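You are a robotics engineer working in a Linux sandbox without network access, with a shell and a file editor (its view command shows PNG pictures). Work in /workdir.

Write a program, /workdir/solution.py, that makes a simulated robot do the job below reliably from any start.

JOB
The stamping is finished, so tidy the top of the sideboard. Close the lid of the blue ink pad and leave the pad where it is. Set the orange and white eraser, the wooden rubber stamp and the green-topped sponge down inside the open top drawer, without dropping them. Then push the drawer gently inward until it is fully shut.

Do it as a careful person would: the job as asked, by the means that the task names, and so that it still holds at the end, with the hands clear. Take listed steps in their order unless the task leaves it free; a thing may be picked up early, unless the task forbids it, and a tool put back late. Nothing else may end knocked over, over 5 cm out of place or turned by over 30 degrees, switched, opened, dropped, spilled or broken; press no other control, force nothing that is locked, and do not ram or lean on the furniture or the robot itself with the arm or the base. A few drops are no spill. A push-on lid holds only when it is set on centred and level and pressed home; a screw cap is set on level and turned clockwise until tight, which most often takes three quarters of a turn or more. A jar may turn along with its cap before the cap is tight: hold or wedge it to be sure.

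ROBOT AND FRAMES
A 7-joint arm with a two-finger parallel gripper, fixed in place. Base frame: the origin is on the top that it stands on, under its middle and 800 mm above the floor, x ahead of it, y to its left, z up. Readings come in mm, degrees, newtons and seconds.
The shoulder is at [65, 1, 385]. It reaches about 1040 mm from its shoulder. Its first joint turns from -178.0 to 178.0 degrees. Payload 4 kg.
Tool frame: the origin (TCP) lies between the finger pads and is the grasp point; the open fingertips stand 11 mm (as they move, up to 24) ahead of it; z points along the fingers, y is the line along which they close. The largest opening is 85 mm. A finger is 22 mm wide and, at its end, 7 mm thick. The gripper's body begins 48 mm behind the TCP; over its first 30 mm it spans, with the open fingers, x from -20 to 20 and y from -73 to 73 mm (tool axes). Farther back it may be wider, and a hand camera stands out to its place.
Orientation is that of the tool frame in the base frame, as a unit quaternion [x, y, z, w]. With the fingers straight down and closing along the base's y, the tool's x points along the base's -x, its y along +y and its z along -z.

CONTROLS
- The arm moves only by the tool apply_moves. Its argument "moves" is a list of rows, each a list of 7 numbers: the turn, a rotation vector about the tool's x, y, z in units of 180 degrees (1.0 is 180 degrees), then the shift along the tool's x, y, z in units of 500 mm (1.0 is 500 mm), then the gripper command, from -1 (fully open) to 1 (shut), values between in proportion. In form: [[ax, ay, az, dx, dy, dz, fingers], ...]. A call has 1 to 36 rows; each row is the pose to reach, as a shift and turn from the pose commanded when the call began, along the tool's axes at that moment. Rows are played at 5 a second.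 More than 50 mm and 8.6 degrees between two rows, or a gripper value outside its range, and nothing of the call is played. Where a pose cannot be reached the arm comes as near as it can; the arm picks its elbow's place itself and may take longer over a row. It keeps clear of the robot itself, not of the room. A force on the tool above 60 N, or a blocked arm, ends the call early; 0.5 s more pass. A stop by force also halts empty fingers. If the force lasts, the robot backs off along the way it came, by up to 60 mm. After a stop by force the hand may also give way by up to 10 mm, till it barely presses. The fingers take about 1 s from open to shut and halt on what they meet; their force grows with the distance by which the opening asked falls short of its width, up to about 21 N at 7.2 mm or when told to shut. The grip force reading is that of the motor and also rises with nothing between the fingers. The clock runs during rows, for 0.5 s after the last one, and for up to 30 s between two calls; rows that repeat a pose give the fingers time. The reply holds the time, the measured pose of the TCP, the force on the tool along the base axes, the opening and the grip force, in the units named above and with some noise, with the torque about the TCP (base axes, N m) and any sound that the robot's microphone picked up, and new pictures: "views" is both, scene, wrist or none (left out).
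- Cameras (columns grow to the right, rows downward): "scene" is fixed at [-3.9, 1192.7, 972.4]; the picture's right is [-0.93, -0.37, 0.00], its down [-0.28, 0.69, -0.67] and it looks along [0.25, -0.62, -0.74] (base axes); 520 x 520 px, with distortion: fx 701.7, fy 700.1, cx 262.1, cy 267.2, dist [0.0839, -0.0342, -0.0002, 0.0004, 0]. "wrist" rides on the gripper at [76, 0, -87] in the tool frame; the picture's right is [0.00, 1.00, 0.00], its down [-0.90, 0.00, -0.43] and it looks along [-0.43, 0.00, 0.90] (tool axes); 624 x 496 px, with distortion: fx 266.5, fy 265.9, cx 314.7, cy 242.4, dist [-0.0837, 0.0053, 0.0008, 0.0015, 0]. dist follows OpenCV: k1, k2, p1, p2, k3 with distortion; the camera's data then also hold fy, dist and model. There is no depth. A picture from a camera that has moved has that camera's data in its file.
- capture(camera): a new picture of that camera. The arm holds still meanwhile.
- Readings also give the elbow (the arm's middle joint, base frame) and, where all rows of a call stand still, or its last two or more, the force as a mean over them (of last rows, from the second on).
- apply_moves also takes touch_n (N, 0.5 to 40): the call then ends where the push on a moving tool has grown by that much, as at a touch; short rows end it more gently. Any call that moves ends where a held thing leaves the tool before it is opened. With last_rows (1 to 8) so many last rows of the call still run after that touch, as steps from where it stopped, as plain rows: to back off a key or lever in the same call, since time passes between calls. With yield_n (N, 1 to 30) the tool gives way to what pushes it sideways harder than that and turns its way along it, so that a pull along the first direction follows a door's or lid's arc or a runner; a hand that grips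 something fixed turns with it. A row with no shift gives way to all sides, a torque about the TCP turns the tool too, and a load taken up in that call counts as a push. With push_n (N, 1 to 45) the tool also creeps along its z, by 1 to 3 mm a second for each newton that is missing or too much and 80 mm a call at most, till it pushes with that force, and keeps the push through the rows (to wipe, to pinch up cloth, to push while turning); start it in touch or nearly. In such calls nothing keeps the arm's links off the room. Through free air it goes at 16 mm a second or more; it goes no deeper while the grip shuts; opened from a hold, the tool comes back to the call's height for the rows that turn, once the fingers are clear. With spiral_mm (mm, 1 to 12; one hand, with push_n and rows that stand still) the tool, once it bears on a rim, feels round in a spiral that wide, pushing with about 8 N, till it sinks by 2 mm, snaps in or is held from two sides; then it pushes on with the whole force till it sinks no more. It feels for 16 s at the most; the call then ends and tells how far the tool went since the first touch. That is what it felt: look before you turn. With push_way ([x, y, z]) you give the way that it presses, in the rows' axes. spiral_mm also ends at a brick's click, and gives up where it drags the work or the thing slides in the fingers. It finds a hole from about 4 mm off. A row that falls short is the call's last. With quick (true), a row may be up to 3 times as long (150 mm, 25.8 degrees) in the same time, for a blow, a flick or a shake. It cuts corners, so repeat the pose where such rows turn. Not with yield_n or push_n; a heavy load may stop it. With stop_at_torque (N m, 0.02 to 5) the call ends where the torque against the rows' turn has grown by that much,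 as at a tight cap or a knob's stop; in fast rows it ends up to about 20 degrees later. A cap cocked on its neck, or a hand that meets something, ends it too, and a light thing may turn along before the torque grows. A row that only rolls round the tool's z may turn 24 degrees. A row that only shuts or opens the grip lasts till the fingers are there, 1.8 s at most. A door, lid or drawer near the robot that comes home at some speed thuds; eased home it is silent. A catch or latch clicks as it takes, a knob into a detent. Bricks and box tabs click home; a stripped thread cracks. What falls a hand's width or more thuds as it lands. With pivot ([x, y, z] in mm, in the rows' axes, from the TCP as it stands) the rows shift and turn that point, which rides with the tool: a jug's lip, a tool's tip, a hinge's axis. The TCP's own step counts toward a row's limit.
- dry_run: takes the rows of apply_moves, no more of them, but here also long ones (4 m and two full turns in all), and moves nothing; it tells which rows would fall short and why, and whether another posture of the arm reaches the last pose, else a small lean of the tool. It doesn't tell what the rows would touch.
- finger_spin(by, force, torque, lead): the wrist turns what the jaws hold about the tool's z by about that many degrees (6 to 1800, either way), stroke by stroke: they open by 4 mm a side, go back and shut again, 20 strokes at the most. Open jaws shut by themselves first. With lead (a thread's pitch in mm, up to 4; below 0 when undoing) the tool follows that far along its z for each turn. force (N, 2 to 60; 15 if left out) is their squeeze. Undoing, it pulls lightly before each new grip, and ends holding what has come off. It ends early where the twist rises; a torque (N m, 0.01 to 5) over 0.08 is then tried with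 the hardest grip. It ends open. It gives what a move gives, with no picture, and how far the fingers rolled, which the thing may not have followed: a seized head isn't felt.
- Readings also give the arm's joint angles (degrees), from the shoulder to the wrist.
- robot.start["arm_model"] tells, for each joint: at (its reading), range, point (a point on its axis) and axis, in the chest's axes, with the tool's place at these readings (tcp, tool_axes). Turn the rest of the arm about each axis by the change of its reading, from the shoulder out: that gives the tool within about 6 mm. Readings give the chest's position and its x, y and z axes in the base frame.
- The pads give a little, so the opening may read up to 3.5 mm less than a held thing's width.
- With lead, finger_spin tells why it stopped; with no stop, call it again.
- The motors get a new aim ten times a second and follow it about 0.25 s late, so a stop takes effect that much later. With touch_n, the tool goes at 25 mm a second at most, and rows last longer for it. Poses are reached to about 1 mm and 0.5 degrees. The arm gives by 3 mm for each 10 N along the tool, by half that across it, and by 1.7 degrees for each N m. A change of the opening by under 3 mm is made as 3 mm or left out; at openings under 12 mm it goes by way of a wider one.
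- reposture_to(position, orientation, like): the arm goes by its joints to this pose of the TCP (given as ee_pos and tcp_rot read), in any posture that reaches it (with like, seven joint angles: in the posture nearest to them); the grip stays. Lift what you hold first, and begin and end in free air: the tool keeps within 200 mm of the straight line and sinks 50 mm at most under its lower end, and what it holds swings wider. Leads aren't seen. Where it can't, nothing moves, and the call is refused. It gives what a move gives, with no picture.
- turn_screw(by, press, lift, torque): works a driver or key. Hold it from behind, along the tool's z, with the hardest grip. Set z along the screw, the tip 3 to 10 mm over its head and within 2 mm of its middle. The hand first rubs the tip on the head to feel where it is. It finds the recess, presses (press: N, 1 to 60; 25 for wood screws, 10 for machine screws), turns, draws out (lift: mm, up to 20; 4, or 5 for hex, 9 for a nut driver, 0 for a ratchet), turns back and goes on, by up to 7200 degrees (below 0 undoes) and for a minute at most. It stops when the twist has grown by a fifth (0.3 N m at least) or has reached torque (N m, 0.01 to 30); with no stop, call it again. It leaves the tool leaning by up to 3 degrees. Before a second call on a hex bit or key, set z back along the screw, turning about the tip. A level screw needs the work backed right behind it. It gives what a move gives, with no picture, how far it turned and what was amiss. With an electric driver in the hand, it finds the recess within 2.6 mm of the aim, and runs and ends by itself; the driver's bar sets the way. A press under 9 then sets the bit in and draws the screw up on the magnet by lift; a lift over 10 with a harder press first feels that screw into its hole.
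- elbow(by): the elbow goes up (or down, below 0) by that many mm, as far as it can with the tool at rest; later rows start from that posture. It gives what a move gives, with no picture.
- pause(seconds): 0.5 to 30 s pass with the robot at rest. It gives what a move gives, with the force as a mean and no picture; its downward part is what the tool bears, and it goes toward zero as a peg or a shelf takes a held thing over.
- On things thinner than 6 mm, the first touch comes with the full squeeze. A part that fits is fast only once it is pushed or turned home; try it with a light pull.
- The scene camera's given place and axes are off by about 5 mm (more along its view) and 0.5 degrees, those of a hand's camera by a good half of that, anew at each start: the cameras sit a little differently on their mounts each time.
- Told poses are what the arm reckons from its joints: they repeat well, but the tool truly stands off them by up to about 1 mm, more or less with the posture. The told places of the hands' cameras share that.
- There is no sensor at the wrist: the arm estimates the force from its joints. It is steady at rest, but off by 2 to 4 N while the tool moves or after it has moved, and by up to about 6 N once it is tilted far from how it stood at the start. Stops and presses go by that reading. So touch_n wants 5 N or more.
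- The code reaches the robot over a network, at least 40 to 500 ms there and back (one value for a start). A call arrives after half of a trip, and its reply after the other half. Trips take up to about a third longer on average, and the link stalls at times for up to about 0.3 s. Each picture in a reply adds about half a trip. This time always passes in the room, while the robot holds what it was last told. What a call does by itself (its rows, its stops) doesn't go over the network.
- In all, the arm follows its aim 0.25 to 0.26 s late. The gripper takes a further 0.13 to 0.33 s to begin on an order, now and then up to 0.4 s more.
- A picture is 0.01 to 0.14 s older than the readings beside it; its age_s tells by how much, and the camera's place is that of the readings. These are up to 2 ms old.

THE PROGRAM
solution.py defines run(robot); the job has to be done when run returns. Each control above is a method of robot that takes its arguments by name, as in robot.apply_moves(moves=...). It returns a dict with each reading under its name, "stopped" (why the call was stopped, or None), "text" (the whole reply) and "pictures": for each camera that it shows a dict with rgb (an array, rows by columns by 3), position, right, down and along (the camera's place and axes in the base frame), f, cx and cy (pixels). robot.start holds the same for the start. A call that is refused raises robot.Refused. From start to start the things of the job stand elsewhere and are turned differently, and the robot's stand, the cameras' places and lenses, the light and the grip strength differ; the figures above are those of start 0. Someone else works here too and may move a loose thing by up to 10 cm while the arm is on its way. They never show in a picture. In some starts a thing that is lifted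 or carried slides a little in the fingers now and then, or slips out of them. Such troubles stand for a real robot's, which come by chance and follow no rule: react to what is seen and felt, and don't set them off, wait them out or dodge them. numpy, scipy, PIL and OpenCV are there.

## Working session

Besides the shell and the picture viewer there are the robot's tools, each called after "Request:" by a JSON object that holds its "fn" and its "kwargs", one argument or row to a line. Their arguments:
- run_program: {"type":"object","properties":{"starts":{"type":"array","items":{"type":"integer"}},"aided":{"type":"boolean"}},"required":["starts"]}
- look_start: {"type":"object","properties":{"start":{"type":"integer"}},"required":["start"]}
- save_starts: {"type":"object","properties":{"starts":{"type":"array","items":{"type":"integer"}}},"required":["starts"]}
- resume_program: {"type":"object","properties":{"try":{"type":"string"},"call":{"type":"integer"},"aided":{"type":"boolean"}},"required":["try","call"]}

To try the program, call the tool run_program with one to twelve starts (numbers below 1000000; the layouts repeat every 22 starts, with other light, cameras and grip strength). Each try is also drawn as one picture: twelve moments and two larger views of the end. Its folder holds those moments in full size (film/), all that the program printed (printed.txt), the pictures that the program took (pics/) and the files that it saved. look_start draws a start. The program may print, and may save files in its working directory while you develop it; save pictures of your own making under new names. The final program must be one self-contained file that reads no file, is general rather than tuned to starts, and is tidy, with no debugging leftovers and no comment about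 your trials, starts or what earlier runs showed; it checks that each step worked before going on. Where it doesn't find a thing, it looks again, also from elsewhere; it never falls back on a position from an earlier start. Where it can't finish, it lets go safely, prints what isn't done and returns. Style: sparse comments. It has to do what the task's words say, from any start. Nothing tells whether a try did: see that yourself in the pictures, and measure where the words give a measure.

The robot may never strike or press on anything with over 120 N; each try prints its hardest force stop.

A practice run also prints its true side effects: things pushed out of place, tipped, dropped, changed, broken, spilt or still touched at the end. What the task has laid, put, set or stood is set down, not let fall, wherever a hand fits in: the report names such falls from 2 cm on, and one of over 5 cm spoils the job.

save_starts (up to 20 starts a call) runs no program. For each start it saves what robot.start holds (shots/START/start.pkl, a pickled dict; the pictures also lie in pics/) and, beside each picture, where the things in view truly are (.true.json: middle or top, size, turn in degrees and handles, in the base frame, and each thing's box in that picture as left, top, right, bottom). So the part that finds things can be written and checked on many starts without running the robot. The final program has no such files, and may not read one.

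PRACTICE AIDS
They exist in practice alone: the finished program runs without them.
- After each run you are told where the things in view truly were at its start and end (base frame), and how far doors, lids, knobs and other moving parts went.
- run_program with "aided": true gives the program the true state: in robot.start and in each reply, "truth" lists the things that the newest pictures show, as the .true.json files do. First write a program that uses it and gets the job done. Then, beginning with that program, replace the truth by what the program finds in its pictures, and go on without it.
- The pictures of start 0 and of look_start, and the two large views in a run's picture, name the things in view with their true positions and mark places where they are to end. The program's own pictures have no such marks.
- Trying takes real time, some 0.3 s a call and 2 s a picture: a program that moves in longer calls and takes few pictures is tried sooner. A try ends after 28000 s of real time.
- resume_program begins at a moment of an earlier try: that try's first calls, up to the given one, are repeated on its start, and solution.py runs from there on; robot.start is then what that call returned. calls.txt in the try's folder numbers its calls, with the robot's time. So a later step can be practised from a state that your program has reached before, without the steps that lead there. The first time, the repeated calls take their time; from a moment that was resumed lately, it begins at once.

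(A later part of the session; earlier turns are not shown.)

Request:
{"fn": "run_program", "kwargs": {
  "starts": [156,162,168,170,171,172,173,154,155,157]
}}

```text
start 156: the program ran to its end; ended at 298 s after 158 calls; force stops 0; side effects: none; picture: runs/033_start156/film.png
truly, at the start (base frame, mm): ink pad lid middle [518.0, -94.0, 40.0], turned to 110.2 degrees (shut 0.0, open 180.0); eraser middle [196.0, 22.0, 6.0], turned 122.0 degrees; top sideboard drawer inside top [500.0, 197.0, -224.0], turned 180.0 degrees; rubber stamp middle [604.0, 148.0, 39.0], turned 35.0 degrees; sponge middle [386.0, 30.0, 16.0]; top sideboard drawer middle [500.0, 255.0, -170.0], slid to 220.0 (shut 0.0, open 308.0); tumbler middle [428.0, -150.0, 46.0], turned 180.0 degrees; mug middle [287.0, -140.0, 48.0], turned 150.0 degrees; ink pad middle [518.0, -40.0, 6.0], turned 90.0 degrees
truly, at the end (base frame, mm): ink pad lid middle [518.0, -40.0, 13.0], turned to -0.0 degrees (shut 0.0, open 180.0); top sideboard drawer middle [500.0, 35.0, -170.0], slid to -0.0 (shut 0.0, open 308.0); letter scale tare button middle [755.0, 126.0, 19.0], slid to -0.0 (shut 0.0, open 2.0); ink pad middle [518.0, -40.0, 6.0], turned 90.0 degrees; letter scale middle [810.0, 40.0, 9.0], turned 180.0 degrees; tumbler middle [428.0, -150.0, 46.0], turned 180.0 degrees
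truly, parts that move: ink pad lid turns from 0 (shut) to 180 (open) degrees: 110.2 at the start, -0 to 110.2 on the way, -0 at the end; top sideboard drawer slides from 0 (shut) to 308 (open) mm: 220 at the start, -0 to 220 on the way, -0 at the end; letter scale tare button slides from 0 (shut) to 2 (open) mm: -0 at the start, -0 to -0 on the way, -0 at the end; middle sideboard drawer slides from 0 (shut) to 308 (open) mm: 0 at the start, 0 to 0 on the way, 0 at the end; right sideboard door turns from 0 (shut) to 108 (open) degrees: 0 at the start, 0 to 0 on the way, 0 at the end; left sideboard door turns from 0 (shut) to 108 (open) degrees: 0 at the start, 0 to 0 on the way, 0 at the end
survey [500. 178.] 0.3 209 3 2 [ 1.1 -2.6 -1.6]
pad 110 0.86; pad 110 0.83; lid True -0.3 thud
pad -14 0.82; eraser q 0.92 0.91 [1. 0.] p -22.0 sk 0 w 62 
eraser grip 62.4 34.7
down [-150.   91.] 0 -0.0 62.4 33.5
eraser in drawer [-158.   93.] 0.64
stamp q 0.82 0.82 [ 0.5 -0.2] p 0.0 sk 0 w 32 
stamp grip 30.7 35.0
down [-27. 121.] -66 -0.5 30.7 35.1
stamp in drawer [-28. 124.] 0.6
sponge q 0.97 0.97 [-0.5  0.5] p 0.0 sk 0 w 60 
sponge grip 46.1 8.1
down [66. 76.] 48 3.2 45.4 7.8
sponge in drawer [63. 76.] 0.77
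drawer True -11.1 click [-1.   1.5 -2.1]
elbow 200

start 162: the program ran to its end; ended at 314 s after 165 calls; force stops 0; side effects: none; picture: runs/033_start162/film.png
truly, at the start (base frame, mm): ink pad lid middle [573.0, 318.0, 40.0], turned to 110.2 degrees (shut 0.0, open 180.0); eraser middle [151.0, 189.0, 6.0], turned -168.0 degrees; top sideboard drawer inside top [285.0, 493.0, -224.0], turned -135.0 degrees; rubber stamp middle [511.0, 480.0, 39.0], turned 16.0 degrees; sponge middle [338.0, 240.0, 16.0]; top sideboard drawer middle [244.0, 534.0, -170.0], slid to 220.0 (shut 0.0, open 308.0); tumbler middle [549.0, 215.0, 46.0], turned -135.0 degrees; ink pad middle [535.0, 356.0, 6.0], turned 135.0 degrees; mug middle [443.0, 123.0, 48.0], turned -165.0 degrees; letter scale tare button middle [515.0, 623.0, 19.0], slid to -0.0 (shut 0.0, open 2.0); letter scale middle [615.0, 601.0, 9.0], turned -135.0 degrees
truly, at the end (base frame, mm): ink pad lid middle [535.0, 357.0, 13.0], turned to -0.0 degrees (shut 0.0, open 180.0); top sideboard drawer middle [399.0, 378.0, -170.0], slid to -0.0 (shut 0.0, open 308.0); letter scale tare button middle [515.0, 623.0, 19.0], slid to -0.0 (shut 0.0, open 2.0); ink pad middle [535.0, 357.0, 6.0], turned 135.0 degrees; letter scale middle [615.0, 601.0, 9.0], turned -135.0 degrees; tumbler middle [549.0, 215.0, 46.0], turned -135.0 degrees
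truly, parts that move: ink pad lid turns from 0 (shut) to 180 (open) degrees: 110.2 at the start, -0 to 110.2 on the way, -0 at the end; top sideboard drawer slides from 0 (shut) to 308 (open) mm: 220 at the start, -0 to 220 on the way, -0 at the end; letter scale tare button slides from 0 (shut) to 2 (open) mm: -0 at the start, -0 to -0 on the way, -0 at the end; right sideboard door turns from 0 (shut) to 108 (open) degrees: 0 at the start, 0 to 0 on the way, 0 at the end; middle sideboard drawer slides from 0 (shut) to 308 (open) mm: 0 at the start, 0 to 0 on the way, 0 at the end; left sideboard door turns from 0 (shut) to 108 (open) degrees: 0 at the start, 0 to 0 on the way, 0 at the end
survey [300. 479.] 44.7 210 3 2 [1.1 2.2 0.6]
pad 109 0.84; pad 110 0.85; lid True -0.4 thud
pad -12 0.91; eraser q 0.60 0.58 [-1.  0.] p -12.0 sk 0 w 22 
eraser grip 21.9 36.8
down [ -0. 132.] -90 -0.5 21.9 36.9
eraser in drawer [  3. 138.] 0.86
stamp q 0.94 0.92 [-0.2 -0.5] p 0.0 sk 0 w 32 
stamp grip 31.3 36.3
down [-51. 124.] -93 -0.0 31.3 36.4
stamp in drawer [-48. 126.] 0.66
sponge q 0.96 0.94 [-1.2  1. ] p 0.0 sk 0 w 60 
sponge grip 44.8 8.6
down [75. 81.] 48 3.1 44.3 7.7
sponge in drawer [81. 82.] 0.76
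drawer True -10.2 click [-2.8  0.7 -0.9]
elbow 116

start 168: the program ran to its end; ended at 1483 s after 990 calls; force stops 0; side effects: none; picture: runs/033_start168/film.png
truly, at the start (base frame, mm): ink pad lid middle [407.0, 274.0, 40.0], turned to 110.2 degrees (shut 0.0, open 180.0); eraser middle [13.0, 245.0, 6.0], turned 37.0 degrees; top sideboard drawer inside top [214.0, 493.0, -224.0], turned -135.0 degrees; rubber stamp middle [282.0, 388.0, 39.0], turned -147.0 degrees; sponge middle [233.0, 228.0, 16.0]; top sideboard drawer middle [173.0, 534.0, -170.0], slid to 220.0 (shut 0.0, open 308.0); tumbler middle [383.0, 170.0, 46.0], turned -135.0 degrees; ink pad middle [368.0, 312.0, 6.0], turned 135.0 degrees; mug middle [277.0, 79.0, 48.0], turned -165.0 degrees; letter scale tare button middle [445.0, 623.0, 19.0], slid to -0.0 (shut 0.0, open 2.0); letter scale middle [544.0, 601.0, 9.0], turned -135.0 degrees
truly, at the end (base frame, mm): ink pad lid middle [368.0, 312.0, 13.0], turned to -0.0 degrees (shut 0.0, open 180.0); eraser middle [36.0, 167.0, 6.0], turned 139.0 degrees; top sideboard drawer inside top [214.0, 493.0, -224.0], turned -135.0 degrees; rubber stamp middle [125.0, 547.0, -185.0], turned 42.0 degrees; sponge middle [220.0, 595.0, -206.0]; top sideboard drawer middle [173.0, 534.0, -170.0], slid to 220.0 (shut 0.0, open 308.0); tumbler middle [383.0, 170.0, 46.0], turned -135.0 degrees; ink pad middle [368.0, 312.0, 6.0], turned 135.0 degrees; mug middle [277.0, 79.0, 48.0], turned -165.0 degrees
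truly, parts that move: ink pad lid turns from 0 (shut) to 180 (open) degrees: 110.2 at the start, -0 to 110.2 on the way, -0 at the end; top sideboard drawer slides from 0 (shut) to 308 (open) mm: 220 at the start, 220 to 220 on the way, 220 at the end; letter scale tare button slides from 0 (shut) to 2 (open) mm: -0 at the start, -0 to -0 on the way, -0 at the end; right sideboard door turns from 0 (shut) to 108 (open) degrees: 0 at the start, 0 to 0 on the way, 0 at the end; left sideboard door turns from 0 (shut) to 108 (open) degrees: 0 at the start, 0 to 0 on the way, 0 at the end
ere
SETBACK stow eraser the eraser could not be approached [105. 256. 149. -97.  54.   0.] 85.3
eraser q 0.52 None p 63.0 sk 0 w 62 (array([ 89., 210.,   0.]), 198, array([ 68., 273.,  20., -72.,  63.,   0.]))
eraser doubted
eraser q 0.40 None p 63.0 sk 0 w 62 (array([ 90., 215.,   0.]), 183, array([ 89., 252.,  20., -87.,  63.,   0.]))
eraser grip 0.0 21.2
SETBACK stow eraser the eraser is not in the grip [ 88. 262. 110. -87.  63.  -0.] 76.0
stamp q 0.88 0.87 [0. 0.] p 0.0 sk 0 w 32 
stamp grip 31.2 26.9
down [-24. 121.] -96 -0.7 31.2 26.2
stamp in drawer [-24. 123.] 0.66
sponge q 0.96 0.97 [-0.2  0. ] p 0.0 sk 0 w 60 
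sponge grip 46.3 7.3
down [78. 88.] 36 3.5 46.1 6.7
sponge in drawer [77. 90.] 0.79
eraser q 0.48 None p -45.0 sk 0 w 62 (array([ 93., 216.,   0.]), 174, array([ 97., 252.,  23.,  84., -45.,   0.]))
eraser doubted
eraser q 0.49 None p -45.0 sk 0 w 62 (array([ 92., 217.,   0.]), 180, array([ 92., 252.,  23.,  90., -45.,   0.]))
eraser grip 0.0 14.4
SETBACK stow eraser the eraser is not in the grip [ 93. 253. 110.  90. -45.  -0.] 76.4
eraser not there
eraser q 0.52 None p -45.0 sk 0 w 62 (array([ 87., 216.,   0.]), 182, array([ 86., 252.,  23.,  92., -45.,   0.]))
eraser doubted
eraser q 0.44 None p -45.0 sk 0 w 62 (array([ 81., 217.,   0.]), 176, array([ 84., 262.,  23.,  86., -45.,   0.]))
eraser grip 0.0 21.3
SETBACK stow eraser the eraser is not in the grip [ 84. 262. 110.  86. -45.  -0.] 76.0
eraser q 0.52 None p -45.0 sk 0 w 62 (array([ 70., 217.,   0.]), 181, array([ 69., 252.,  23.,  91., -45.,   0.]))
eraser doubted
eraser q 0.47 0.44 [-5.2 -0.5] p 63.0 sk 0 w 62 (array([ 29., 211.,   0.]), 342, array([ 46., 265.,  20., 252.,  63.,   0.]))
eraser grip 0.0 18.3
SETBACK stow eraser the eraser is not in the grip [ 37. 265. 110. 256.  63.  -0.] 76.4
eraser not there
eraser not there
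eraser not there
eraser not there
SETBACK stow eraser there is no room to take the eraser [257. 266. 300.  45.  -0.  -0.] 85.3
eraser not there
eraser not there
eraser not there
eraser not there
SETBACK stow eraser there is no room to take the eraser [258. 266. 301.  45.  -0.  -0.] 85.3
eraser not there
SETBACK stow eraser there is no room to take the eraser [257. 267. 300.  45.  -0.   0.] 85.3
eraser not there
eraser not there
SETBACK stow eraser there is no room to take the eraser [256. 268. 299.  45.  -0.  -0.] 85.3
elbow 99
Not done: putting the eraser away (there is no room to take the eraser).
Not done: shutting the drawer (things are left on the top).

start 170: the program ran to its end; ended at 344 s after 168 calls; force stops 0; side effects: none; picture: runs/033_start170/film.png
truly, at the start (base frame, mm): ink pad lid middle [490.0, -94.0, 40.0], turned to 110.2 degrees (shut 0.0, open 180.0); eraser middle [179.0, 30.0, 6.0], turned 90.0 degrees; top sideboard drawer inside top [550.0, 197.0, -224.0], turned 180.0 degrees; rubber stamp middle [389.0, 40.0, 39.0], turned -116.0 degrees; sponge middle [614.0, -6.0, 16.0]; top sideboard drawer middle [550.0, 255.0, -170.0], slid to 220.0 (shut 0.0, open 308.0); ink pad middle [490.0, -40.0, 6.0], turned 90.0 degrees; tumbler middle [400.0, -150.0, 46.0], turned 180.0 degrees; letter scale tare button middle [805.0, 126.0, 19.0], slid to -0.0 (shut 0.0, open 2.0); mug middle [260.0, -140.0, 48.0], turned 150.0 degrees; letter scale middle [860.0, 40.0, 9.0], turned 180.0 degrees
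truly, at the end (base frame, mm): ink pad lid middle [490.0, -40.0, 13.0], turned to -0.0 degrees (shut 0.0, open 180.0); top sideboard drawer middle [550.0, 35.0, -170.0], slid to -0.0 (shut 0.0, open 308.0); letter scale tare button middle [805.0, 126.0, 19.0], slid to -0.0 (shut 0.0, open 2.0); ink pad middle [490.0, -40.0, 6.0], turned 90.0 degrees; letter scale middle [860.0, 40.0, 9.0], turned 180.0 degrees; tumbler middle [400.0, -150.0, 46.0], turned 180.0 degrees
truly, parts that move: ink pad lid turns from 0 (shut) to 180 (open) degrees: 110.2 at the start, -0 to 110.2 on the way, -0 at the end; top sideboard drawer slides from 0 (shut) to 308 (open) mm: 220 at the start, -0 to 220 on the way, -0 at the end; letter scale tare button slides from 0 (shut) to 2 (open) mm: -0 at the start, -0 to -0 on the way, -0 at the end; right sideboard door turns from 0 (shut) to 108 (open) degrees: 0 at the start, 0 to 0 on the way, 0 at the end; middle sideboard drawer slides from 0 (shut) to 308 (open) mm: 0 at the start, 0 to 0 on the way, 0 at the end; left sideboard door turns from 0 (shut) to 108 (open) degrees: 0 at the start, 0 to 0 on the way, 0 at the end
survey [549. 176.] 360.2 209 3 2 [ 1.9 -1.  -4.2]
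pad 110 0.87; pad 110 0.87; lid True -0.7 thud
pad 0 0.95; eraser q 0.92 None p -32.0 sk 0 w 62 
eraser doubted
eraser not there
eraser q 0.93 0.85 [ 1.  -0.2] p -22.0 sk 0 w 62 
eraser grip 62.3 29.0
down [-150.   91.] 0 0.4 62.3 28.3
eraser in drawer [-157.   92.] 0.75
stamp q 0.91 0.90 [0. 0.] p 0.0 sk 0 w 32 
stamp grip 30.8 28.5
down [-24. 121.] -66 -0.8 30.8 28.9
stamp in drawer [-27. 122.] 0.55
sponge q 0.97 0.96 [-0.5  0. ] p 0.0 sk 0 w 60 
sponge grip 46.0 7.9
down [75. 81.] 48 1.8 45.2 8.1
sponge in drawer [77. 85.] 0.78
drawer True -9.6 click [0.4 0.8 0. ]
elbow 54

start 171: the program ran to its end; ended at 565 s after 281 calls; force stops 0; side effects: none; picture: runs/033_start171/film.png
truly, at the start (base frame, mm): ink pad lid middle [630.0, -180.0, 40.0], turned to 110.2 degrees (shut 0.0, open 180.0); eraser middle [285.0, -153.0, 6.0], turned 65.0 degrees; top sideboard drawer inside top [550.0, 147.0, -224.0], turned 180.0 degrees; rubber stamp middle [653.0, 57.0, 39.0], turned -12.0 degrees; sponge middle [474.0, 51.0, 16.0]; top sideboard drawer middle [550.0, 205.0, -170.0], slid to 220.0 (shut 0.0, open 308.0)
truly, at the end (base frame, mm): ink pad lid middle [630.0, -126.0, 13.0], turned to -0.0 degrees (shut 0.0, open 180.0); top sideboard drawer middle [550.0, -15.0, -170.0], slid to -0.0 (shut 0.0, open 308.0); letter scale tare button middle [805.0, 76.0, 19.0], slid to -0.0 (shut 0.0, open 2.0); ink pad middle [630.0, -126.0, 6.0], turned 90.0 degrees; letter scale middle [860.0, -10.0, 9.0], turned 180.0 degrees; tumbler middle [540.0, -236.0, 46.0], turned 180.0 degrees
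truly, parts that move: ink pad lid turns from 0 (shut) to 180 (open) degrees: 110.2 at the start, -0 to 110.2 on the way, -0 at the end; top sideboard drawer slides from 0 (shut) to 308 (open) mm: 220 at the start, -0 to 220 on the way, -0 at the end; letter scale tare button slides from 0 (shut) to 2 (open) mm: -0 at the start, -0 to -0 on the way, -0 at the end; middle sideboard drawer slides from 0 (shut) to 308 (open) mm: 0 at the start, 0 to 0 on the way, 0 at the end; left sideboard door turns from 0 (shut) to 108 (open) degrees: 0 at the start, 0 to 0 on the way, 0 at the end
survey [549. 128.] 0.1 210 3 2 [-1.5  0.9 -5.1]
pad 109 0.84; pad 110 0.86; lid True -0.9 thud
pad -13 0.94; eraser not there
SETBACK stow eraser there is no room to take the eraser [371. -42. 300.   0.   0.   0.] 85.2
SETBACK stow eraser there is no room to take the eraser [370. -42. 300.  -0.  -0.  -0.] 85.2
SETBACK stow eraser there is no room to take the eraser [370. -42. 300.   0.   0.   0.] 85.2
SETBACK stow eraser there is no room to take the eraser [369. -42. 301.   0.   0.   0.] 85.2
eraser q 0.85 0.84 [0.  0.8] p -12.0 sk 0 w 22 
eraser grip 22.1 35.5
down [ -0. 132.] -90 -0.6 22.1 35.6
eraser in drawer [ -0. 137.] 0.81
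stamp q 0.94 0.94 [-0.2 -0.2] p 0.0 sk 0 w 32 
stamp grip 31.2 36.0
down [-57. 122.] -96 -0.0 31.2 35.6
stamp in drawer [-57. 123.] 0.6
sponge q 0.98 0.98 [0. 1.] p 0.0 sk 0 w 60 
sponge grip 44.9 8.4
down [75. 81.] 48 4.7 44.4 7.7
sponge in drawer [75. 83.] 0.76
drawer True -10.7 click [-2.9  1.6  0.7]
elbow 161

start 172: the program ran to its end; ended at 352 s after 178 calls; force stops 0; side effects: none; picture: runs/033_start172/film.png
truly, at the start (base frame, mm): ink pad lid middle [505.0, -144.0, 40.0], turned to 110.2 degrees (shut 0.0, open 180.0); eraser middle [188.0, -26.0, 6.0], turned 56.0 degrees; top sideboard drawer inside top [550.0, 147.0, -224.0], turned 180.0 degrees; rubber stamp middle [506.0, -11.0, 39.0], turned -170.0 degrees; sponge middle [403.0, 65.0, 16.0]; top sideboard drawer middle [550.0, 205.0, -170.0], slid to 220.0 (shut 0.0, open 308.0)
truly, at the end (base frame, mm): ink pad lid middle [505.0, -90.0, 13.0], turned to -0.0 degrees (shut 0.0, open 180.0); top sideboard drawer middle [550.0, -15.0, -170.0], slid to -0.0 (shut 0.0, open 308.0); letter scale tare button middle [805.0, 76.0, 19.0], slid to -0.0 (shut 0.0, open 2.0); ink pad middle [505.0, -90.0, 6.0], turned 90.0 degrees; letter scale middle [860.0, -10.0, 9.0], turned 180.0 degrees; tumbler middle [415.0, -200.0, 46.0], turned 180.0 degrees
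truly, parts that move: ink pad lid turns from 0 (shut) to 180 (open) degrees: 110.2 at the start, -0 to 110.2 on the way, -0 at the end; top sideboard drawer slides from 0 (shut) to 308 (open) mm: 220 at the start, -0 to 220 on the way, -0 at the end; letter scale tare button slides from 0 (shut) to 2 (open) mm: -0 at the start, -0 to -0 on the way, -0 at the end; right sideboard door turns from 0 (shut) to 108 (open) degrees: 0 at the start, 0 to 0 on the way, 0 at the end; middle sideboard drawer slides from 0 (shut) to 308 (open) mm: 0 at the start, 0 to 0 on the way, 0 at the end; left sideboard door turns from 0 (shut) to 108 (open) degrees: 0 at the start, 0 to 0 on the way, 0 at the end
survey [551. 125.] 360.0 209 3 2 [-0.4  0.4  4.8]
pad 110 0.85; pad 108 0.89; lid True -0.8 thud
pad -12 0.92; eraser q 0.87 None p -32.0 sk 0 w 22 
eraser doubted
eraser not there
eraser q 0.49 0.46 [0.5 0. ] p -32.0 sk -40 w 22 (array([131., -24.,   0.]), 50, array([185.,  -8.,  28.,  10., -32.,   0.]))
eraser grip 22.0 23.0
down [-280. -140.] -19 0.3 22.0 23.0
SETBACK stow eraser the eraser does not go into the drawer as it was held [270. -15. 110. -19. -32.   0.] 35.9
eraser q 0.89 0.90 [0.5 0. ] p -12.0 sk 0 w 22 
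eraser grip 22.0 23.0
down [ -0. 131.] -90 -0.9 22.0 22.7
eraser in drawer [  1. 134.] 0.81
stamp q 0.67 0.66 [0.  0.2] p 0.0 sk 0 w 32 
stamp grip 31.2 22.6
down [-54. 124.] -93 -0.4 31.2 22.9
stamp in drawer [-52. 124.] 0.69
sponge q 0.95 0.96 [-0.2  0. ] p 0.0 sk 0 w 60 
sponge grip 46.7 8.2
down [75. 81.] 48 4.1 46.4 6.6
sponge in drawer [73. 79.] 0.77
drawer True -8.4 click [ 1.   2.4 -0.7]
elbow 131

start 173: the program ran to its end; ended at 298 s after 150 calls; force stops 0; side effects: none; picture: runs/033_start173/film.png
truly, at the start (base frame, mm): ink pad lid middle [505.0, -144.0, 40.0], turned to 110.2 degrees (shut 0.0, open 180.0); eraser middle [238.0, -74.0, 6.0], turned 168.0 degrees; top sideboard drawer inside top [550.0, 147.0, -224.0], turned 180.0 degrees; rubber stamp middle [537.0, -181.0, 39.0], turned 89.0 degrees; sponge middle [381.0, -57.0, 16.0]; top sideboard drawer middle [550.0, 205.0, -170.0], slid to 220.0 (shut 0.0, open 308.0); ink pad middle [505.0, -90.0, 6.0], turned 90.0 degrees; letter scale tare button middle [805.0, 76.0, 19.0], slid to -0.0 (shut 0.0, open 2.0); tumbler middle [415.0, -200.0, 46.0], turned 180.0 degrees; letter scale middle [860.0, -10.0, 9.0], turned 180.0 degrees; mug middle [275.0, -190.0, 48.0], turned 150.0 degrees; ruler middle [550.0, 40.0, -223.0], turned 180.0 degrees
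truly, at the end (base frame, mm): ink pad lid middle [505.0, -90.0, 13.0], turned to -0.0 degrees (shut 0.0, open 180.0); top sideboard drawer middle [550.0, -15.0, -170.0], slid to -0.0 (shut 0.0, open 308.0); letter scale tare button middle [805.0, 76.0, 19.0], slid to -0.0 (shut 0.0, open 2.0); ink pad middle [505.0, -90.0, 6.0], turned 90.0 degrees; letter scale middle [860.0, -10.0, 9.0], turned 180.0 degrees; tumbler middle [415.0, -200.0, 46.0], turned 180.0 degrees
truly, parts that move: ink pad lid turns from 0 (shut) to 180 (open) degrees: 110.2 at the start, -0 to 110.2 on the way, -0 at the end; top sideboard drawer slides from 0 (shut) to 308 (open) mm: 220 at the start, -0 to 220 on the way, -0 at the end; letter scale tare button slides from 0 (shut) to 2 (open) mm: -0 at the start, -0 to -0 on the way, -0 at the end; middle sideboard drawer slides from 0 (shut) to 308 (open) mm: 0 at the start, 0 to 0 on the way, 0 at the end; left sideboard door turns from 0 (shut) to 108 (open) degrees: 0 at the start, 0 to 0 on the way, 0 at the end
survey [551. 126.] 359.8 210 2 2 [1.8 2.9 0.1]
pad 110 0.87; pad 110 0.86; lid True -0.7 thud
pad -2 0.95; eraser q 0.89 0.88 [0.2 0. ] p -12.0 sk 0 w 22 
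eraser grip 22.1 24.0
down [ -0. 132.] -93 -0.3 22.1 23.5
eraser in drawer [  1. 141.] 0.87
stamp q 0.80 0.75 [0. 0.] p 0.0 sk 0 w 32 
stamp doubted
stamp q 0.79 0.73 [0.5 0. ] p 0.0 sk 0 w 32 
stamp grip 31.3 24.1
down [-54. 125.] -93 -0.0 31.3 23.1
stamp in drawer [-55. 126.] 0.49
sponge q 0.96 0.97 [-0.8  0. ] p 0.0 sk 0 w 60 
sponge grip 46.7 8.2
down [72. 81.] 48 3.6 46.5 7.2
sponge in drawer [71. 80.] 0.77
drawer True -8.8 click [-1.9  1.1  0.5]
elbow 92

start 154: the program ran to its end; ended at 264 s after 133 calls; force stops 0; side effects: none; picture: runs/033_start154/film.png
truly, at the start (base frame, mm): ink pad lid middle [520.0, 371.0, 40.0], turned to 110.2 degrees (shut 0.0, open 180.0); eraser middle [208.0, 262.0, 6.0], turned -19.0 degrees; top sideboard drawer inside top [285.0, 493.0, -224.0], turned -135.0 degrees; rubber stamp middle [408.0, 481.0, 39.0], turned 145.0 degrees; sponge middle [349.0, 382.0, 16.0]; top sideboard drawer middle [244.0, 534.0, -170.0], slid to 220.0 (shut 0.0, open 308.0); tumbler middle [496.0, 268.0, 46.0], turned -135.0 degrees; mug middle [390.0, 176.0, 48.0], turned -165.0 degrees; ink pad middle [482.0, 409.0, 6.0], turned 135.0 degrees; letter scale tare button middle [516.0, 623.0, 19.0], slid to -0.0 (shut 0.0, open 2.0); letter scale middle [615.0, 601.0, 9.0], turned -135.0 degrees
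truly, at the end (base frame, mm): ink pad lid middle [482.0, 409.0, 13.0], turned to -0.0 degrees (shut 0.0, open 180.0); top sideboard drawer middle [400.0, 378.0, -170.0], slid to -0.0 (shut 0.0, open 308.0); ink pad middle [482.0, 409.0, 6.0], turned 135.0 degrees; letter scale tare button middle [516.0, 623.0, 19.0], slid to -0.0 (shut 0.0, open 2.0); tumbler middle [496.0, 268.0, 46.0], turned -135.0 degrees; letter scale middle [615.0, 601.0, 9.0], turned -135.0 degrees; mug middle [390.0, 176.0, 48.0], turned -165.0 degrees
truly, parts that move: ink pad lid turns from 0 (shut) to 180 (open) degrees: 110.2 at the start, -0 to 110.2 on the way, -0 at the end; top sideboard drawer slides from 0 (shut) to 308 (open) mm: 220 at the start, -0 to 220 on the way, -0 at the end; letter scale tare button slides from 0 (shut) to 2 (open) mm: -0 at the start, -0 to -0 on the way, -0 at the end; middle sideboard drawer slides from 0 (shut) to 308 (open) mm: 0 at the start, 0 to 0 on the way, 0 at the end; left sideboard door turns from 0 (shut) to 108 (open) degrees: 0 at the start, 0 to 0 on the way, 0 at the end
survey [301. 477.] 45.2 210 3 2 [0.6 0.4 1.8]
pad 110 0.84; pad 110 0.85; lid True -0.6 thud
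pad -13 0.94; eraser q 0.90 0.89 [-0.5  0.2] p -12.0 sk 0 w 22 
eraser grip 22.0 21.0
down [ -3. 132.] -90 -0.1 22.0 20.5
eraser in drawer [ -4. 133.] 0.84
stamp q 0.82 0.81 [0.5 1. ] p 0.0 sk 0 w 32 
stamp grip 31.3 20.3
down [-60. 124.] -93 0.3 31.3 20.9
stamp in drawer [-60. 121.] 0.65
sponge q 0.96 0.97 [0.  0.5] p 0.0 sk 0 w 60 
sponge grip 46.1 7.9
down [66. 76.] 54 4.4 45.7 7.6
sponge in drawer [65. 74.] 0.76
drawer True -8.2 click [-3.   1.4 -0.4]
elbow 190

start 155: the program ran to its end; ended at 491 s after 266 calls; force stops 0; side effects: none; picture: runs/033_start155/film.png
truly, at the start (base frame, mm): ink pad lid middle [586.0, 305.0, 40.0], turned to 110.2 degrees (shut 0.0, open 180.0); eraser middle [403.0, 246.0, 6.0], turned -12.0 degrees; top sideboard drawer inside top [285.0, 493.0, -224.0], turned -135.0 degrees; rubber stamp middle [682.0, 424.0, 39.0], turned 64.0 degrees; sponge middle [260.0, 376.0, 16.0]; top sideboard drawer middle [244.0, 534.0, -170.0], slid to 220.0 (shut 0.0, open 308.0); mug middle [456.0, 110.0, 48.0], turned -165.0 degrees; tumbler middle [562.0, 201.0, 46.0], turned -135.0 degrees; ink pad middle [548.0, 343.0, 6.0], turned 135.0 degrees
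truly, at the end (base frame, mm): ink pad lid middle [548.0, 343.0, 13.0], turned to -0.0 degrees (shut 0.0, open 180.0); top sideboard drawer middle [400.0, 378.0, -170.0], slid to -0.0 (shut 0.0, open 308.0); letter scale tare button middle [516.0, 623.0, 19.0], slid to -0.0 (shut 0.0, open 2.0); ink pad middle [548.0, 343.0, 6.0], turned 135.0 degrees; letter scale middle [615.0, 601.0, 9.0], turned -135.0 degrees
truly, parts that move: ink pad lid turns from 0 (shut) to 180 (open) degrees: 110.2 at the start, -0 to 110.2 on the way, -0 at the end; top sideboard drawer slides from 0 (shut) to 308 (open) mm: 220 at the start, -0 to 220 on the way, -0 at the end; letter scale tare button slides from 0 (shut) to 2 (open) mm: -0 at the start, -0 to -0 on the way, -0 at the end; middle sideboard drawer slides from 0 (shut) to 308 (open) mm: 0 at the start, 0 to 0 on the way, 0 at the end; desk lamp switch slides from 0 (shut) to 2 (open) mm: -0 at the start, -0 to -0 on the way, -0 at the end; left sideboard door turns from 0 (shut) to 108 (open) degrees: 0 at the start, 0 to 0 on the way, 0 at the end
survey [300. 478.] 44.9 209 3 2 [-0.6 -2.8  0.1]
pad 110 0.8; pad 108 0.91; lid True -0.5 thud
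pad -2 0.93; eraser q 0.91 None p -12.0 sk 0 w 22 
eraser doubted
eraser not there
eraser q 0.90 0.86 [-1.   0.5] p -12.0 sk 0 w 22 
eraser grip 21.9 34.0
down [  3. 131.] -96 0.2 21.9 33.2
eraser in drawer [  3. 136.] 0.86
stamp q 0.91 0.90 [0.  0.2] p -12.0 sk 0 w 32 
stamp grip 30.8 33.9
down [-57. 134.] -72 -0.8 30.8 33.5
stamp in drawer [-57. 132.] 0.57
sponge not there
sponge q 0.97 0.96 [0.5 0. ] p 0.0 sk 0 w 60 
sponge grip 45.6 8.2
down [69. 76.] 54 4.9 45.2 7.5
sponge in drawer [67. 76.] 0.76
drawer True -9.3 click [-1.  -1.4  1.4]
elbow 64

start 157: the program ran to its end; ended at 311 s after 144 calls; force stops 0; side effects: none; picture: runs/033_start157/film.png
truly, at the start (base frame, mm): ink pad lid middle [504.0, -144.0, 40.0], turned to 110.2 degrees (shut 0.0, open 180.0); eraser middle [252.0, -29.0, 6.0], turned -106.0 degrees; top sideboard drawer inside top [550.0, 147.0, -224.0], turned 180.0 degrees; rubber stamp middle [648.0, -150.0, 39.0], turned 65.0 degrees; sponge middle [660.0, -2.0, 16.0]; top sideboard drawer middle [550.0, 205.0, -170.0], slid to 220.0 (shut 0.0, open 308.0); ink pad middle [504.0, -90.0, 6.0], turned 90.0 degrees; tumbler middle [414.0, -200.0, 46.0], turned 180.0 degrees; letter scale tare button middle [805.0, 76.0, 19.0], slid to -0.0 (shut 0.0, open 2.0); letter scale middle [860.0, -10.0, 9.0], turned 180.0 degrees; mug middle [274.0, -190.0, 48.0], turned 150.0 degrees
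truly, at the end (base frame, mm): ink pad lid middle [504.0, -90.0, 13.0], turned to -0.0 degrees (shut 0.0, open 180.0); top sideboard drawer middle [550.0, -15.0, -170.0], slid to -0.0 (shut 0.0, open 308.0); letter scale tare button middle [805.0, 76.0, 19.0], slid to -0.0 (shut 0.0, open 2.0); ink pad middle [504.0, -90.0, 6.0], turned 90.0 degrees; letter scale middle [860.0, -10.0, 9.0], turned 180.0 degrees; tumbler middle [414.0, -200.0, 46.0], turned 180.0 degrees
truly, parts that move: ink pad lid turns from 0 (shut) to 180 (open) degrees: 110.2 at the start, -0 to 110.2 on the way, -0 at the end; top sideboard drawer slides from 0 (shut) to 308 (open) mm: 220 at the start, -0 to 220 on the way, -0 at the end; letter scale tare button slides from 0 (shut) to 2 (open) mm: -0 at the start, -0 to -0 on the way, -0 at the end; right sideboard door turns from 0 (shut) to 108 (open) degrees: 0 at the start, 0 to 0 on the way, 0 at the end; left sideboard door turns from 0 (shut) to 108 (open) degrees: 0 at the start, 0 to 0 on the way, 0 at the end
survey [548. 128.] 360.0 210 3 2 [-1.4  3.3 -0.8]
pad 110 0.87; pad 110 0.87; lid True -0.6 thud
pad -13 0.95; eraser q 0.86 0.86 [ 0.  -0.5] p -32.0 sk 0 w 22 
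eraser grip 22.1 41.0
down [-135.   48.] 42 0.0 22.1 41.2
eraser in drawer [-145.   43.] 0.86
stamp q 0.80 0.78 [0. 0.] p 0.0 sk 0 w 32 
stamp grip 31.2 40.7
down [-27. 122.] -96 -0.0 31.2 40.6
stamp in drawer [-28. 124.] 0.67
sponge q 0.97 0.96 [-0.5  0.2] p 0.0 sk 0 w 60 
sponge grip 45.2 7.7
down [75. 81.] 48 2.0 45.2 7.9
sponge in drawer [79. 84.] 0.76
drawer True -10.5 click [ 0.1 -0.8 -0.1]
elbow 162
```

```bash
cd /workdir && cat src/a_head.py src/b_vision.py
```

```text
"""Tidy the sideboard: shut the ink pad, set three things down in the drawer, shut the drawer.

Lengths are in mm, angles in degrees. A tool pose is (x, y, z, yaw, pitch, roll): with pitch and
roll at zero the fingers point down and the tool's x (the camera's side) points along yaw.
"""
import functools
import itertools

import cv2
import numpy as np
from scipy.spatial.transform import Rotation

UP = np.array([0.0, 0.0, 1.0])
FULL_OPENING = 85.0
ROOM_FLOOR = -800.0
FAR = 3000.0

# The sideboard, in its own frame: x along the front edge of the top, from the drawer's middle,
# y outward from that edge. The drawer's y values count from the outer face of its front.
TOP_DEPTH, TOP_THICKNESS = 417.0, 25.0
SHUT_FACE = -10.0
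FRONT_HALF, FRONT_THICKNESS, FRONT_TOP = 228.0, 18.0, -27.0
INSIDE_HALF, INSIDE_FRONT, INSIDE_BACK = 185.0, -30.0, -349.0
DRAWER_RIM, DRAWER_FLOOR, RAIL_TOP = -122.0, -224.0, -80.0

PAD_SIZE = (110.0, 72.0, 12.0)
HINGE_HEIGHT, LID_THICKNESS = 8.0, 7.0
CUP_RADIUS, CUP_HEIGHT = 39.0, 93.0
SCALE_SIZE = (170.0, 220.0, 18.0)


class Setback(Exception):
    """A step did not go as planned."""


class NoWay(Setback):
    """None of the goals can be reached."""


def wrap(angle):
    return (angle + 180.0) % 360.0 - 180.0


def heading(vector):
    return np.degrees(np.arctan2(vector[1], vector[0]))


def turn(axis, angle):
    c, s = np.cos(np.radians(angle)), np.sin(np.radians(angle))
    return np.array({"x": [[1, 0, 0], [0, c, -s], [0, s, c]],
                     "y": [[c, 0, s], [0, 1, 0], [-s, 0, c]],
                     "z": [[c, -s, 0], [s, c, 0], [0, 0, 1]]}[axis])


def tool_axes(poses):
    angles = np.asarray(poses, float)[..., 3:] * (1, -1, 1) + (0, 0, 180)
    return Rotation.from_euler("ZYX", angles.reshape(-1, 3), degrees=True).as_matrix().reshape(*angles.shape, 3)


def block(x, y, z):
    return np.array(list(itertools.product(x, y, z)), float)


def drum(radius, heights, sides=12):
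    angles = np.linspace(0, 2 * np.pi, sides, endpoint=False)
    return np.array([(radius * np.cos(a), radius * np.sin(a), z) for z in heights for a in angles])


def lattice(xs, ys, z):
    x, y = np.meshgrid(xs, ys)
    return np.dstack([x, y, np.full(x.shape, z)])


def ball(radius, height):
    return np.concatenate([drum(radius * np.cos(a), [height + radius * np.sin(a)], 16)
                           for a in np.radians(np.arange(-75, 76, 25))])


def rounded(length, width, heights, cut):
    x, y = length / 2, width / 2
    return np.r_[block((-x, x), (cut - y, y - cut), heights), block((cut - x, x - cut), (-y, y), heights)]


class Frame:
    """An upright frame: an origin and a turn about the vertical."""

    def __init__(self, x, y, yaw, z=0.0):
        self.origin, self.yaw, self.axes = np.array([x, y, z], float), yaw, turn("z", yaw)

    def world(self, points):
        return np.asarray(points, float) @ self.axes.T + self.origin

    def local(self, points):
        return (np.asarray(points, float) - self.origin) @ self.axes


class Solid:
    """An upright box in a frame, grown sideways by a radius."""

    def __init__(self, frame, low, high, radius=0.0):
        self.frame, self.low, self.high, self.radius = frame, np.array(low, float), np.array(high, float), radius

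    def distance(self, points):
        local = self.frame.local(points)
        x, y, z = np.moveaxis(np.maximum(self.low - local, local - self.high), -1, 0)
        side = corner_distance(x, y) - self.radius
        return corner_distance(side, z)


def corner_distance(a, b):
    return np.where((a > 0) & (b > 0), np.hypot(a, b), np.maximum(a, b))


def post(frame, x, y, top, radius=0.0):
    """A solid that reaches all the way down, so that what clears it can also come down from above."""
    return Solid(frame, (x[0], y[0], -FAR), (x[-1], y[-1], top), radius)


# The robot's stand is a slab on a round foot, with room for low things under its edges.
BASE = Frame(0, 0, 0)
SLAB, UNDER_SLAB = Solid(BASE, (-120, -120, 59), (120, 220, 100)), post(BASE, (-120, 120), (-120, 220), 100)
ROBOT = [SLAB, post(BASE, (0,), (0,), 60, 110), post(BASE, (60,), (0,), 450, 55), post(BASE, (-75,), (180,), FAR, 35)]
ROBOT_OUTLINE = [block(*zip(SLAB.low, SLAB.high)), drum(110, (0, 60)), drum(50, (100, 400)) + (60, 0, 0),
                 drum(40, (100, 400)) + (-75, 180, 0)]


def overhung(point):
    return UNDER_SLAB.distance(np.r_[point[:2], 0]) < 10


def fingertip(opening):
    """How far the fingertips stand ahead of the TCP."""
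    return np.sqrt(57.5 ** 2 - (opening / 2 - 5.5) ** 2) - 33.0


def knuckle_reach(opening):
    return max(63.0 + 7.0 * opening / FULL_OPENING, opening / 2 + 30.0)


def finger_parts(opening):
    """Convex parts of the fingers and the palm in the tool frame."""
    half, tip, knuckle = opening / 2, fingertip(opening), knuckle_reach(opening)
    outline = [(half, tip - 37), (half + 9, tip - 35), (half + 31, tip - 48), (knuckle, -68),
               (knuckle, -92), (8, -80)]
    finger = [block((-11, 11), (half, half + 7.5), (tip - 38, tip)),
              np.array([(x, y, z) for x in (-19, 19) for y, z in outline])]
    return finger + [part * (1, -1, 1) for part in finger] + [block((-20, 20), (-38, 38), (-85, -52))]


# ---------------------------------------------------------------- pictures

NEAREST = 20.0
SLAB_SHADE = 0.8


def least(*values):
    return np.minimum.reduce(values)


def ramp(value, width):
    return np.clip(value / width, -1.0, 1.0)


# Scores from -1 to 1, of a = log(red / green), b = log(green / blue) and the log brightness
# relative to the sideboard's wood.
COLOURS = {
    "wood": lambda a, b, _: ramp(least(a - 0.9 * b - 0.02, a - 0.05), 0.04),
    "beech": lambda a, b, v: ramp(least(b - 0.95 * a, b - 0.2, a - 0.14, a - 0.35 * b, 0.6 - a, (v + 1.2) / 8), 0.04),
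    "orange": lambda a, b, v: ramp(np.maximum(least(a - 0.42, b - 0.28, (v + 1.3) / 4),
                                              least(np.exp(v) * np.expm1(a) - 0.45, a - b, b - 0.03, v - 0.25)), 0.05),
    "yellow": lambda a, b, _: ramp(least(b - 0.45, 0.35 * b - a, a + 0.1), 0.06),
    "green": lambda a, b, _: ramp(least(-a - 0.1, b - a - 0.3), 0.08),
    "felt": lambda a, b, _: ramp(least(-b - 0.27, a - 0.5 * b), 0.08),
    "blue": lambda a, b, _: ramp(-b - 0.25, 0.1),
    "black": lambda a, b, v: ramp(least(0.04 + 0.1 * np.clip(0.4 - v, 0, 1) - a - b, b + 0.3), 0.05),
    "white": lambda a, b, v: ramp(least(0.09 - np.hypot(a, b), (v - 0.15) / 4), 0.04),
    "glossy white": lambda a, b, v: ramp(least(0.12 - np.hypot(a, b), (v - 0.8) / 4), 0.04),
    "lining": lambda a, b, v: ramp(np.maximum(least(0.075 - np.hypot(a, b), v / 4), b - 0.6), 0.04),
}


def log_colours(rgb):
    logs = np.log(cv2.GaussianBlur(rgb.astype(np.float32), (0, 0), 0.8) + 4.0)
    return logs[..., 0] - logs[..., 1], logs[..., 1] - logs[..., 2], logs[..., 1]


def white_point(rgb):
    """The colour cast, from the brightest of the nearly neutral pixels."""
    a, b, value = log_colours(rgb)
    neutral = (np.hypot(a - 0.04, b - 0.06) < 0.22) & (rgb.max(axis=2) < 250)
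    if not neutral.any():
        return 0.0, 0.0
    bright = neutral & (value >= np.percentile(value[neutral], 92))
    return float(np.median(a[bright])), float(np.median(b[bright]))


def sample(image, pixels):
    pixels = np.asarray(pixels, np.float32)
    return cv2.remap(image, pixels[..., 0], pixels[..., 1], cv2.INTER_LINEAR)


class View:
    """A picture without distortion, with its camera and the pixels that show the room."""

    def __init__(self, picture, white, shift=(0.0, 0.0, 0.0), hidden=(), zoom=1.0):
        self.axes = np.array([picture[key] for key in ("right", "down", "along")], float)
        self.position = np.array(picture["position"], float) + np.asarray(shift) @ self.axes
        rgb = np.asarray(picture["rgb"])
        lens = np.array([[picture["f"], 0, picture["cx"]], [0, picture.get("fy", picture["f"]), picture["cy"]], [0, 0, 1]])
        self.size = np.round(np.array(rgb.shape[1::-1]) * 1.2 * zoom).astype(int)
        self.focal, self.centre = picture["f"] * zoom, self.size / 2.0
        ideal = np.array([[self.focal, 0, self.centre[0]], [0, self.focal, self.centre[1]], [0, 0, 1]])
        lookup = cv2.initUndistortRectifyMap(lens, np.array(picture.get("dist", [0] * 5), float), None, ideal,
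                                             tuple(self.size), cv2.CV_32FC1)
        if zoom < 1:
            rgb = cv2.GaussianBlur(rgb, (0, 0), 0.4 / zoom)
        self.rgb = cv2.remap(rgb, *lookup, cv2.INTER_LINEAR, borderMode=cv2.BORDER_REPLICATE)
        self.clear = cv2.remap(np.ones(rgb.shape[:2], np.uint8), *lookup, cv2.INTER_NEAREST)
        self.clear[self.covered(hidden)] = 0
        a, b, value = log_colours(self.rgb)
        a, b = a - white[0], b - white[1]
        wood = (COLOURS["wood"](a, b, value) > 0.5) & (self.clear > 0)
        shade = SLAB_SHADE * self.covered([ROBOT_OUTLINE[0] * (1, 1, 0)]).astype(np.float32)
        self.logs = a, b, value + shade - np.median(value[wood] if wood.sum() > 200 else value)
        self.scores = {}

    def covered(self, parts):
        mask = np.zeros_like(self.clear)
        for points in parts:
            depth = (points - self.position) @ self.axes[2] - NEAREST
            ahead = depth > 0
            share = depth[ahead, None, None] / (depth[ahead, None, None] - depth[None, ~ahead, None])
            cuts = points[ahead, None] * (1 - share) + points[None, ~ahead] * share
            if ahead.any():
                self.fill(mask, np.r_[points[ahead], cuts.reshape(-1, 3)], 1)
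        return cv2.dilate(mask, np.ones((7, 7), np.uint8)) > 0

    def score(self, colour):
        if colour not in self.scores:
            self.scores[colour] = (COLOURS[colour](*self.logs) * self.clear).astype(np.float32)
        return self.scores[colour]

    def pixels(self, points):
        local = (points - self.position) @ self.axes.T
        return local[..., :2] / np.maximum(local[..., 2:], NEAREST) * self.focal + self.centre

    def point(self, pixels, height):
        """Where the rays through these pixels meet a level plane."""
        flat = (np.asarray(pixels, float) - self.centre) / self.focal
        rays = flat @ self.axes[:2] + self.axes[2]
        return self.position + rays * (height - self.position[2]) / np.minimum(rays[..., 2:], -1e-3)

    def flattened(self, grid):
        """The slopes of the log brightness over a grid of points, and which of the points are seen."""
        pixels = self.pixels(grid)
        value = sample(self.logs[2], pixels)
        return cv2.Sobel(value, -1, 1, 0) / 8, cv2.Sobel(value, -1, 0, 1) / 8, sample(self.clear, pixels)

    def fill(self, canvas, points, value, corner=(0, 0)):
        outline = cv2.convexHull(np.round((self.pixels(points) - corner) * 8).astype(np.int32))
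        cv2.fillConvexPoly(canvas, outline, value, cv2.LINE_8, 3)

    def match(self, parts):
        """Summed colour score under the parts, painted in their order, and the pixels seen of them."""
        pixels = self.pixels(np.concatenate([points for _, points in parts]))
        x0, y0 = np.maximum(pixels.min(axis=0), 0).astype(int)
        x1, y1 = np.minimum(pixels.max(axis=0) + 2, self.size).astype(int)
        if x1 <= x0 or y1 <= y0:
            return 0.0, 0.0
        colours = list(dict.fromkeys(colour for colour, _ in parts))
        labels = np.zeros((y1 - y0, x1 - x0), np.uint8)
        for colour, points in parts:
            self.fill(labels, points, colours.index(colour) + 1, (x0, y0))
        labels *= self.clear[y0:y1, x0:x1]
        scores = [self.score(colour)[y0:y1, x0:x1][labels == k + 1] for k, colour in enumerate(colours) if colour]
        return float(sum(score.sum() for score in scores)), sum(len(score) for score in scores)

    def blobs(self, colour, height, least_area):
        """Middles of the patches of a colour on a level plane, largest first."""
        mask = cv2.morphologyEx((self.score(colour) > 0).astype(np.uint8), cv2.MORPH_OPEN, np.ones((3, 3), np.uint8))
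        _, _, stats, middles = cv2.connectedComponentsWithStats(mask)
        points = self.point(middles[1:], height)
        areas = stats[1:, cv2.CC_STAT_AREA] * ((points - self.position) @ self.axes[2] / self.focal) ** 2
        return [points[k] for k in np.argsort(-areas) if areas[k] > least_area]


def climb(gain, start, steps, halvings):
    """Pattern search for a maximum."""
    best, steps = np.array(start, float), np.array(steps, float)
    value = gain(best)
    for _ in range(halvings + 1):
        for _ in range(12):
            before = value
            for step in np.diag(steps)[steps != 0]:
                for trial in (best + step, best - step):
                    result = gain(trial)
                    if result > value:
                        best, value = trial, result
                        break
            if value == before:
                break
        steps = steps / 2
    return best, value


def fit(views, paint, starts, steps, halvings=4):
    """The parameters at which paint(parameters, view) suits the views best, and how well (1 is perfect)."""
    def gain(parameters):
        return sum(view.match(paint(parameters, view))[0] for view in views)

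    rough = max((climb(gain, start, steps, 1) for start in starts), key=lambda found: found[1])[0]
    best, value = climb(gain, rough, np.array(steps) / 2, halvings - 1)
    return best, value / max(sum(view.match(paint(best, view))[1] for view in views), 60.0)


def far_first(parts, view):
    return sorted(parts, key=lambda part: -np.linalg.norm(part[1].mean(axis=0) - view.position))


def mount_shift(views, tools):
    """The hand camera's true offset along its own axes, from the edges of the open finger pads."""
    half = FULL_OPENING / 2 + 0.2
    near, far, end = 9.2, -12.8, 11.3
    edges = [((near, half + 0.6, 9), (near, half + 0.6, -23)), ((near, half + 7.3, 9), (near, half + 7.3, -23)),
             ((near, half + 2, end), (near, half + 6, end)), ((near - 3, half, end), (far + 3, half, end)),
             ((far, half, 8), (far, half, -11))]
    lines = np.array([np.linspace(*edge, 10) * (1, side, 1) for edge in edges for side in (1, -1)])
    view, (position, axes) = views[0], tools[0]
    lines = lines @ axes.T + position
    along = view.pixels(lines[:, -1]) - view.pixels(lines[:, 0])
    normals = (along[:, ::-1] * (1, -1) / np.linalg.norm(along, axis=1, keepdims=True))[:, None]
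    images = [cv2.GaussianBlur(np.log(v.rgb.astype(np.float32) + 10), (0, 0), 0.9) for v in views]

    def gain(shift):
        pixels = view.pixels(lines - shift @ view.axes)
        steps = [np.linalg.norm(sample(image, pixels + normals) - sample(image, pixels - normals), axis=-1)
                 for image in images]
        return np.sqrt(steps).mean()

    grid = block(range(-10, 11), range(-10, 11), range(-16, 17, 2))
    starts = grid[np.argsort([-gain(shift) for shift in grid])[:25]]
    return max((climb(gain, start, (0.5, 0.5, 1), 3) for start in starts), key=lambda found: found[1])[0]
```

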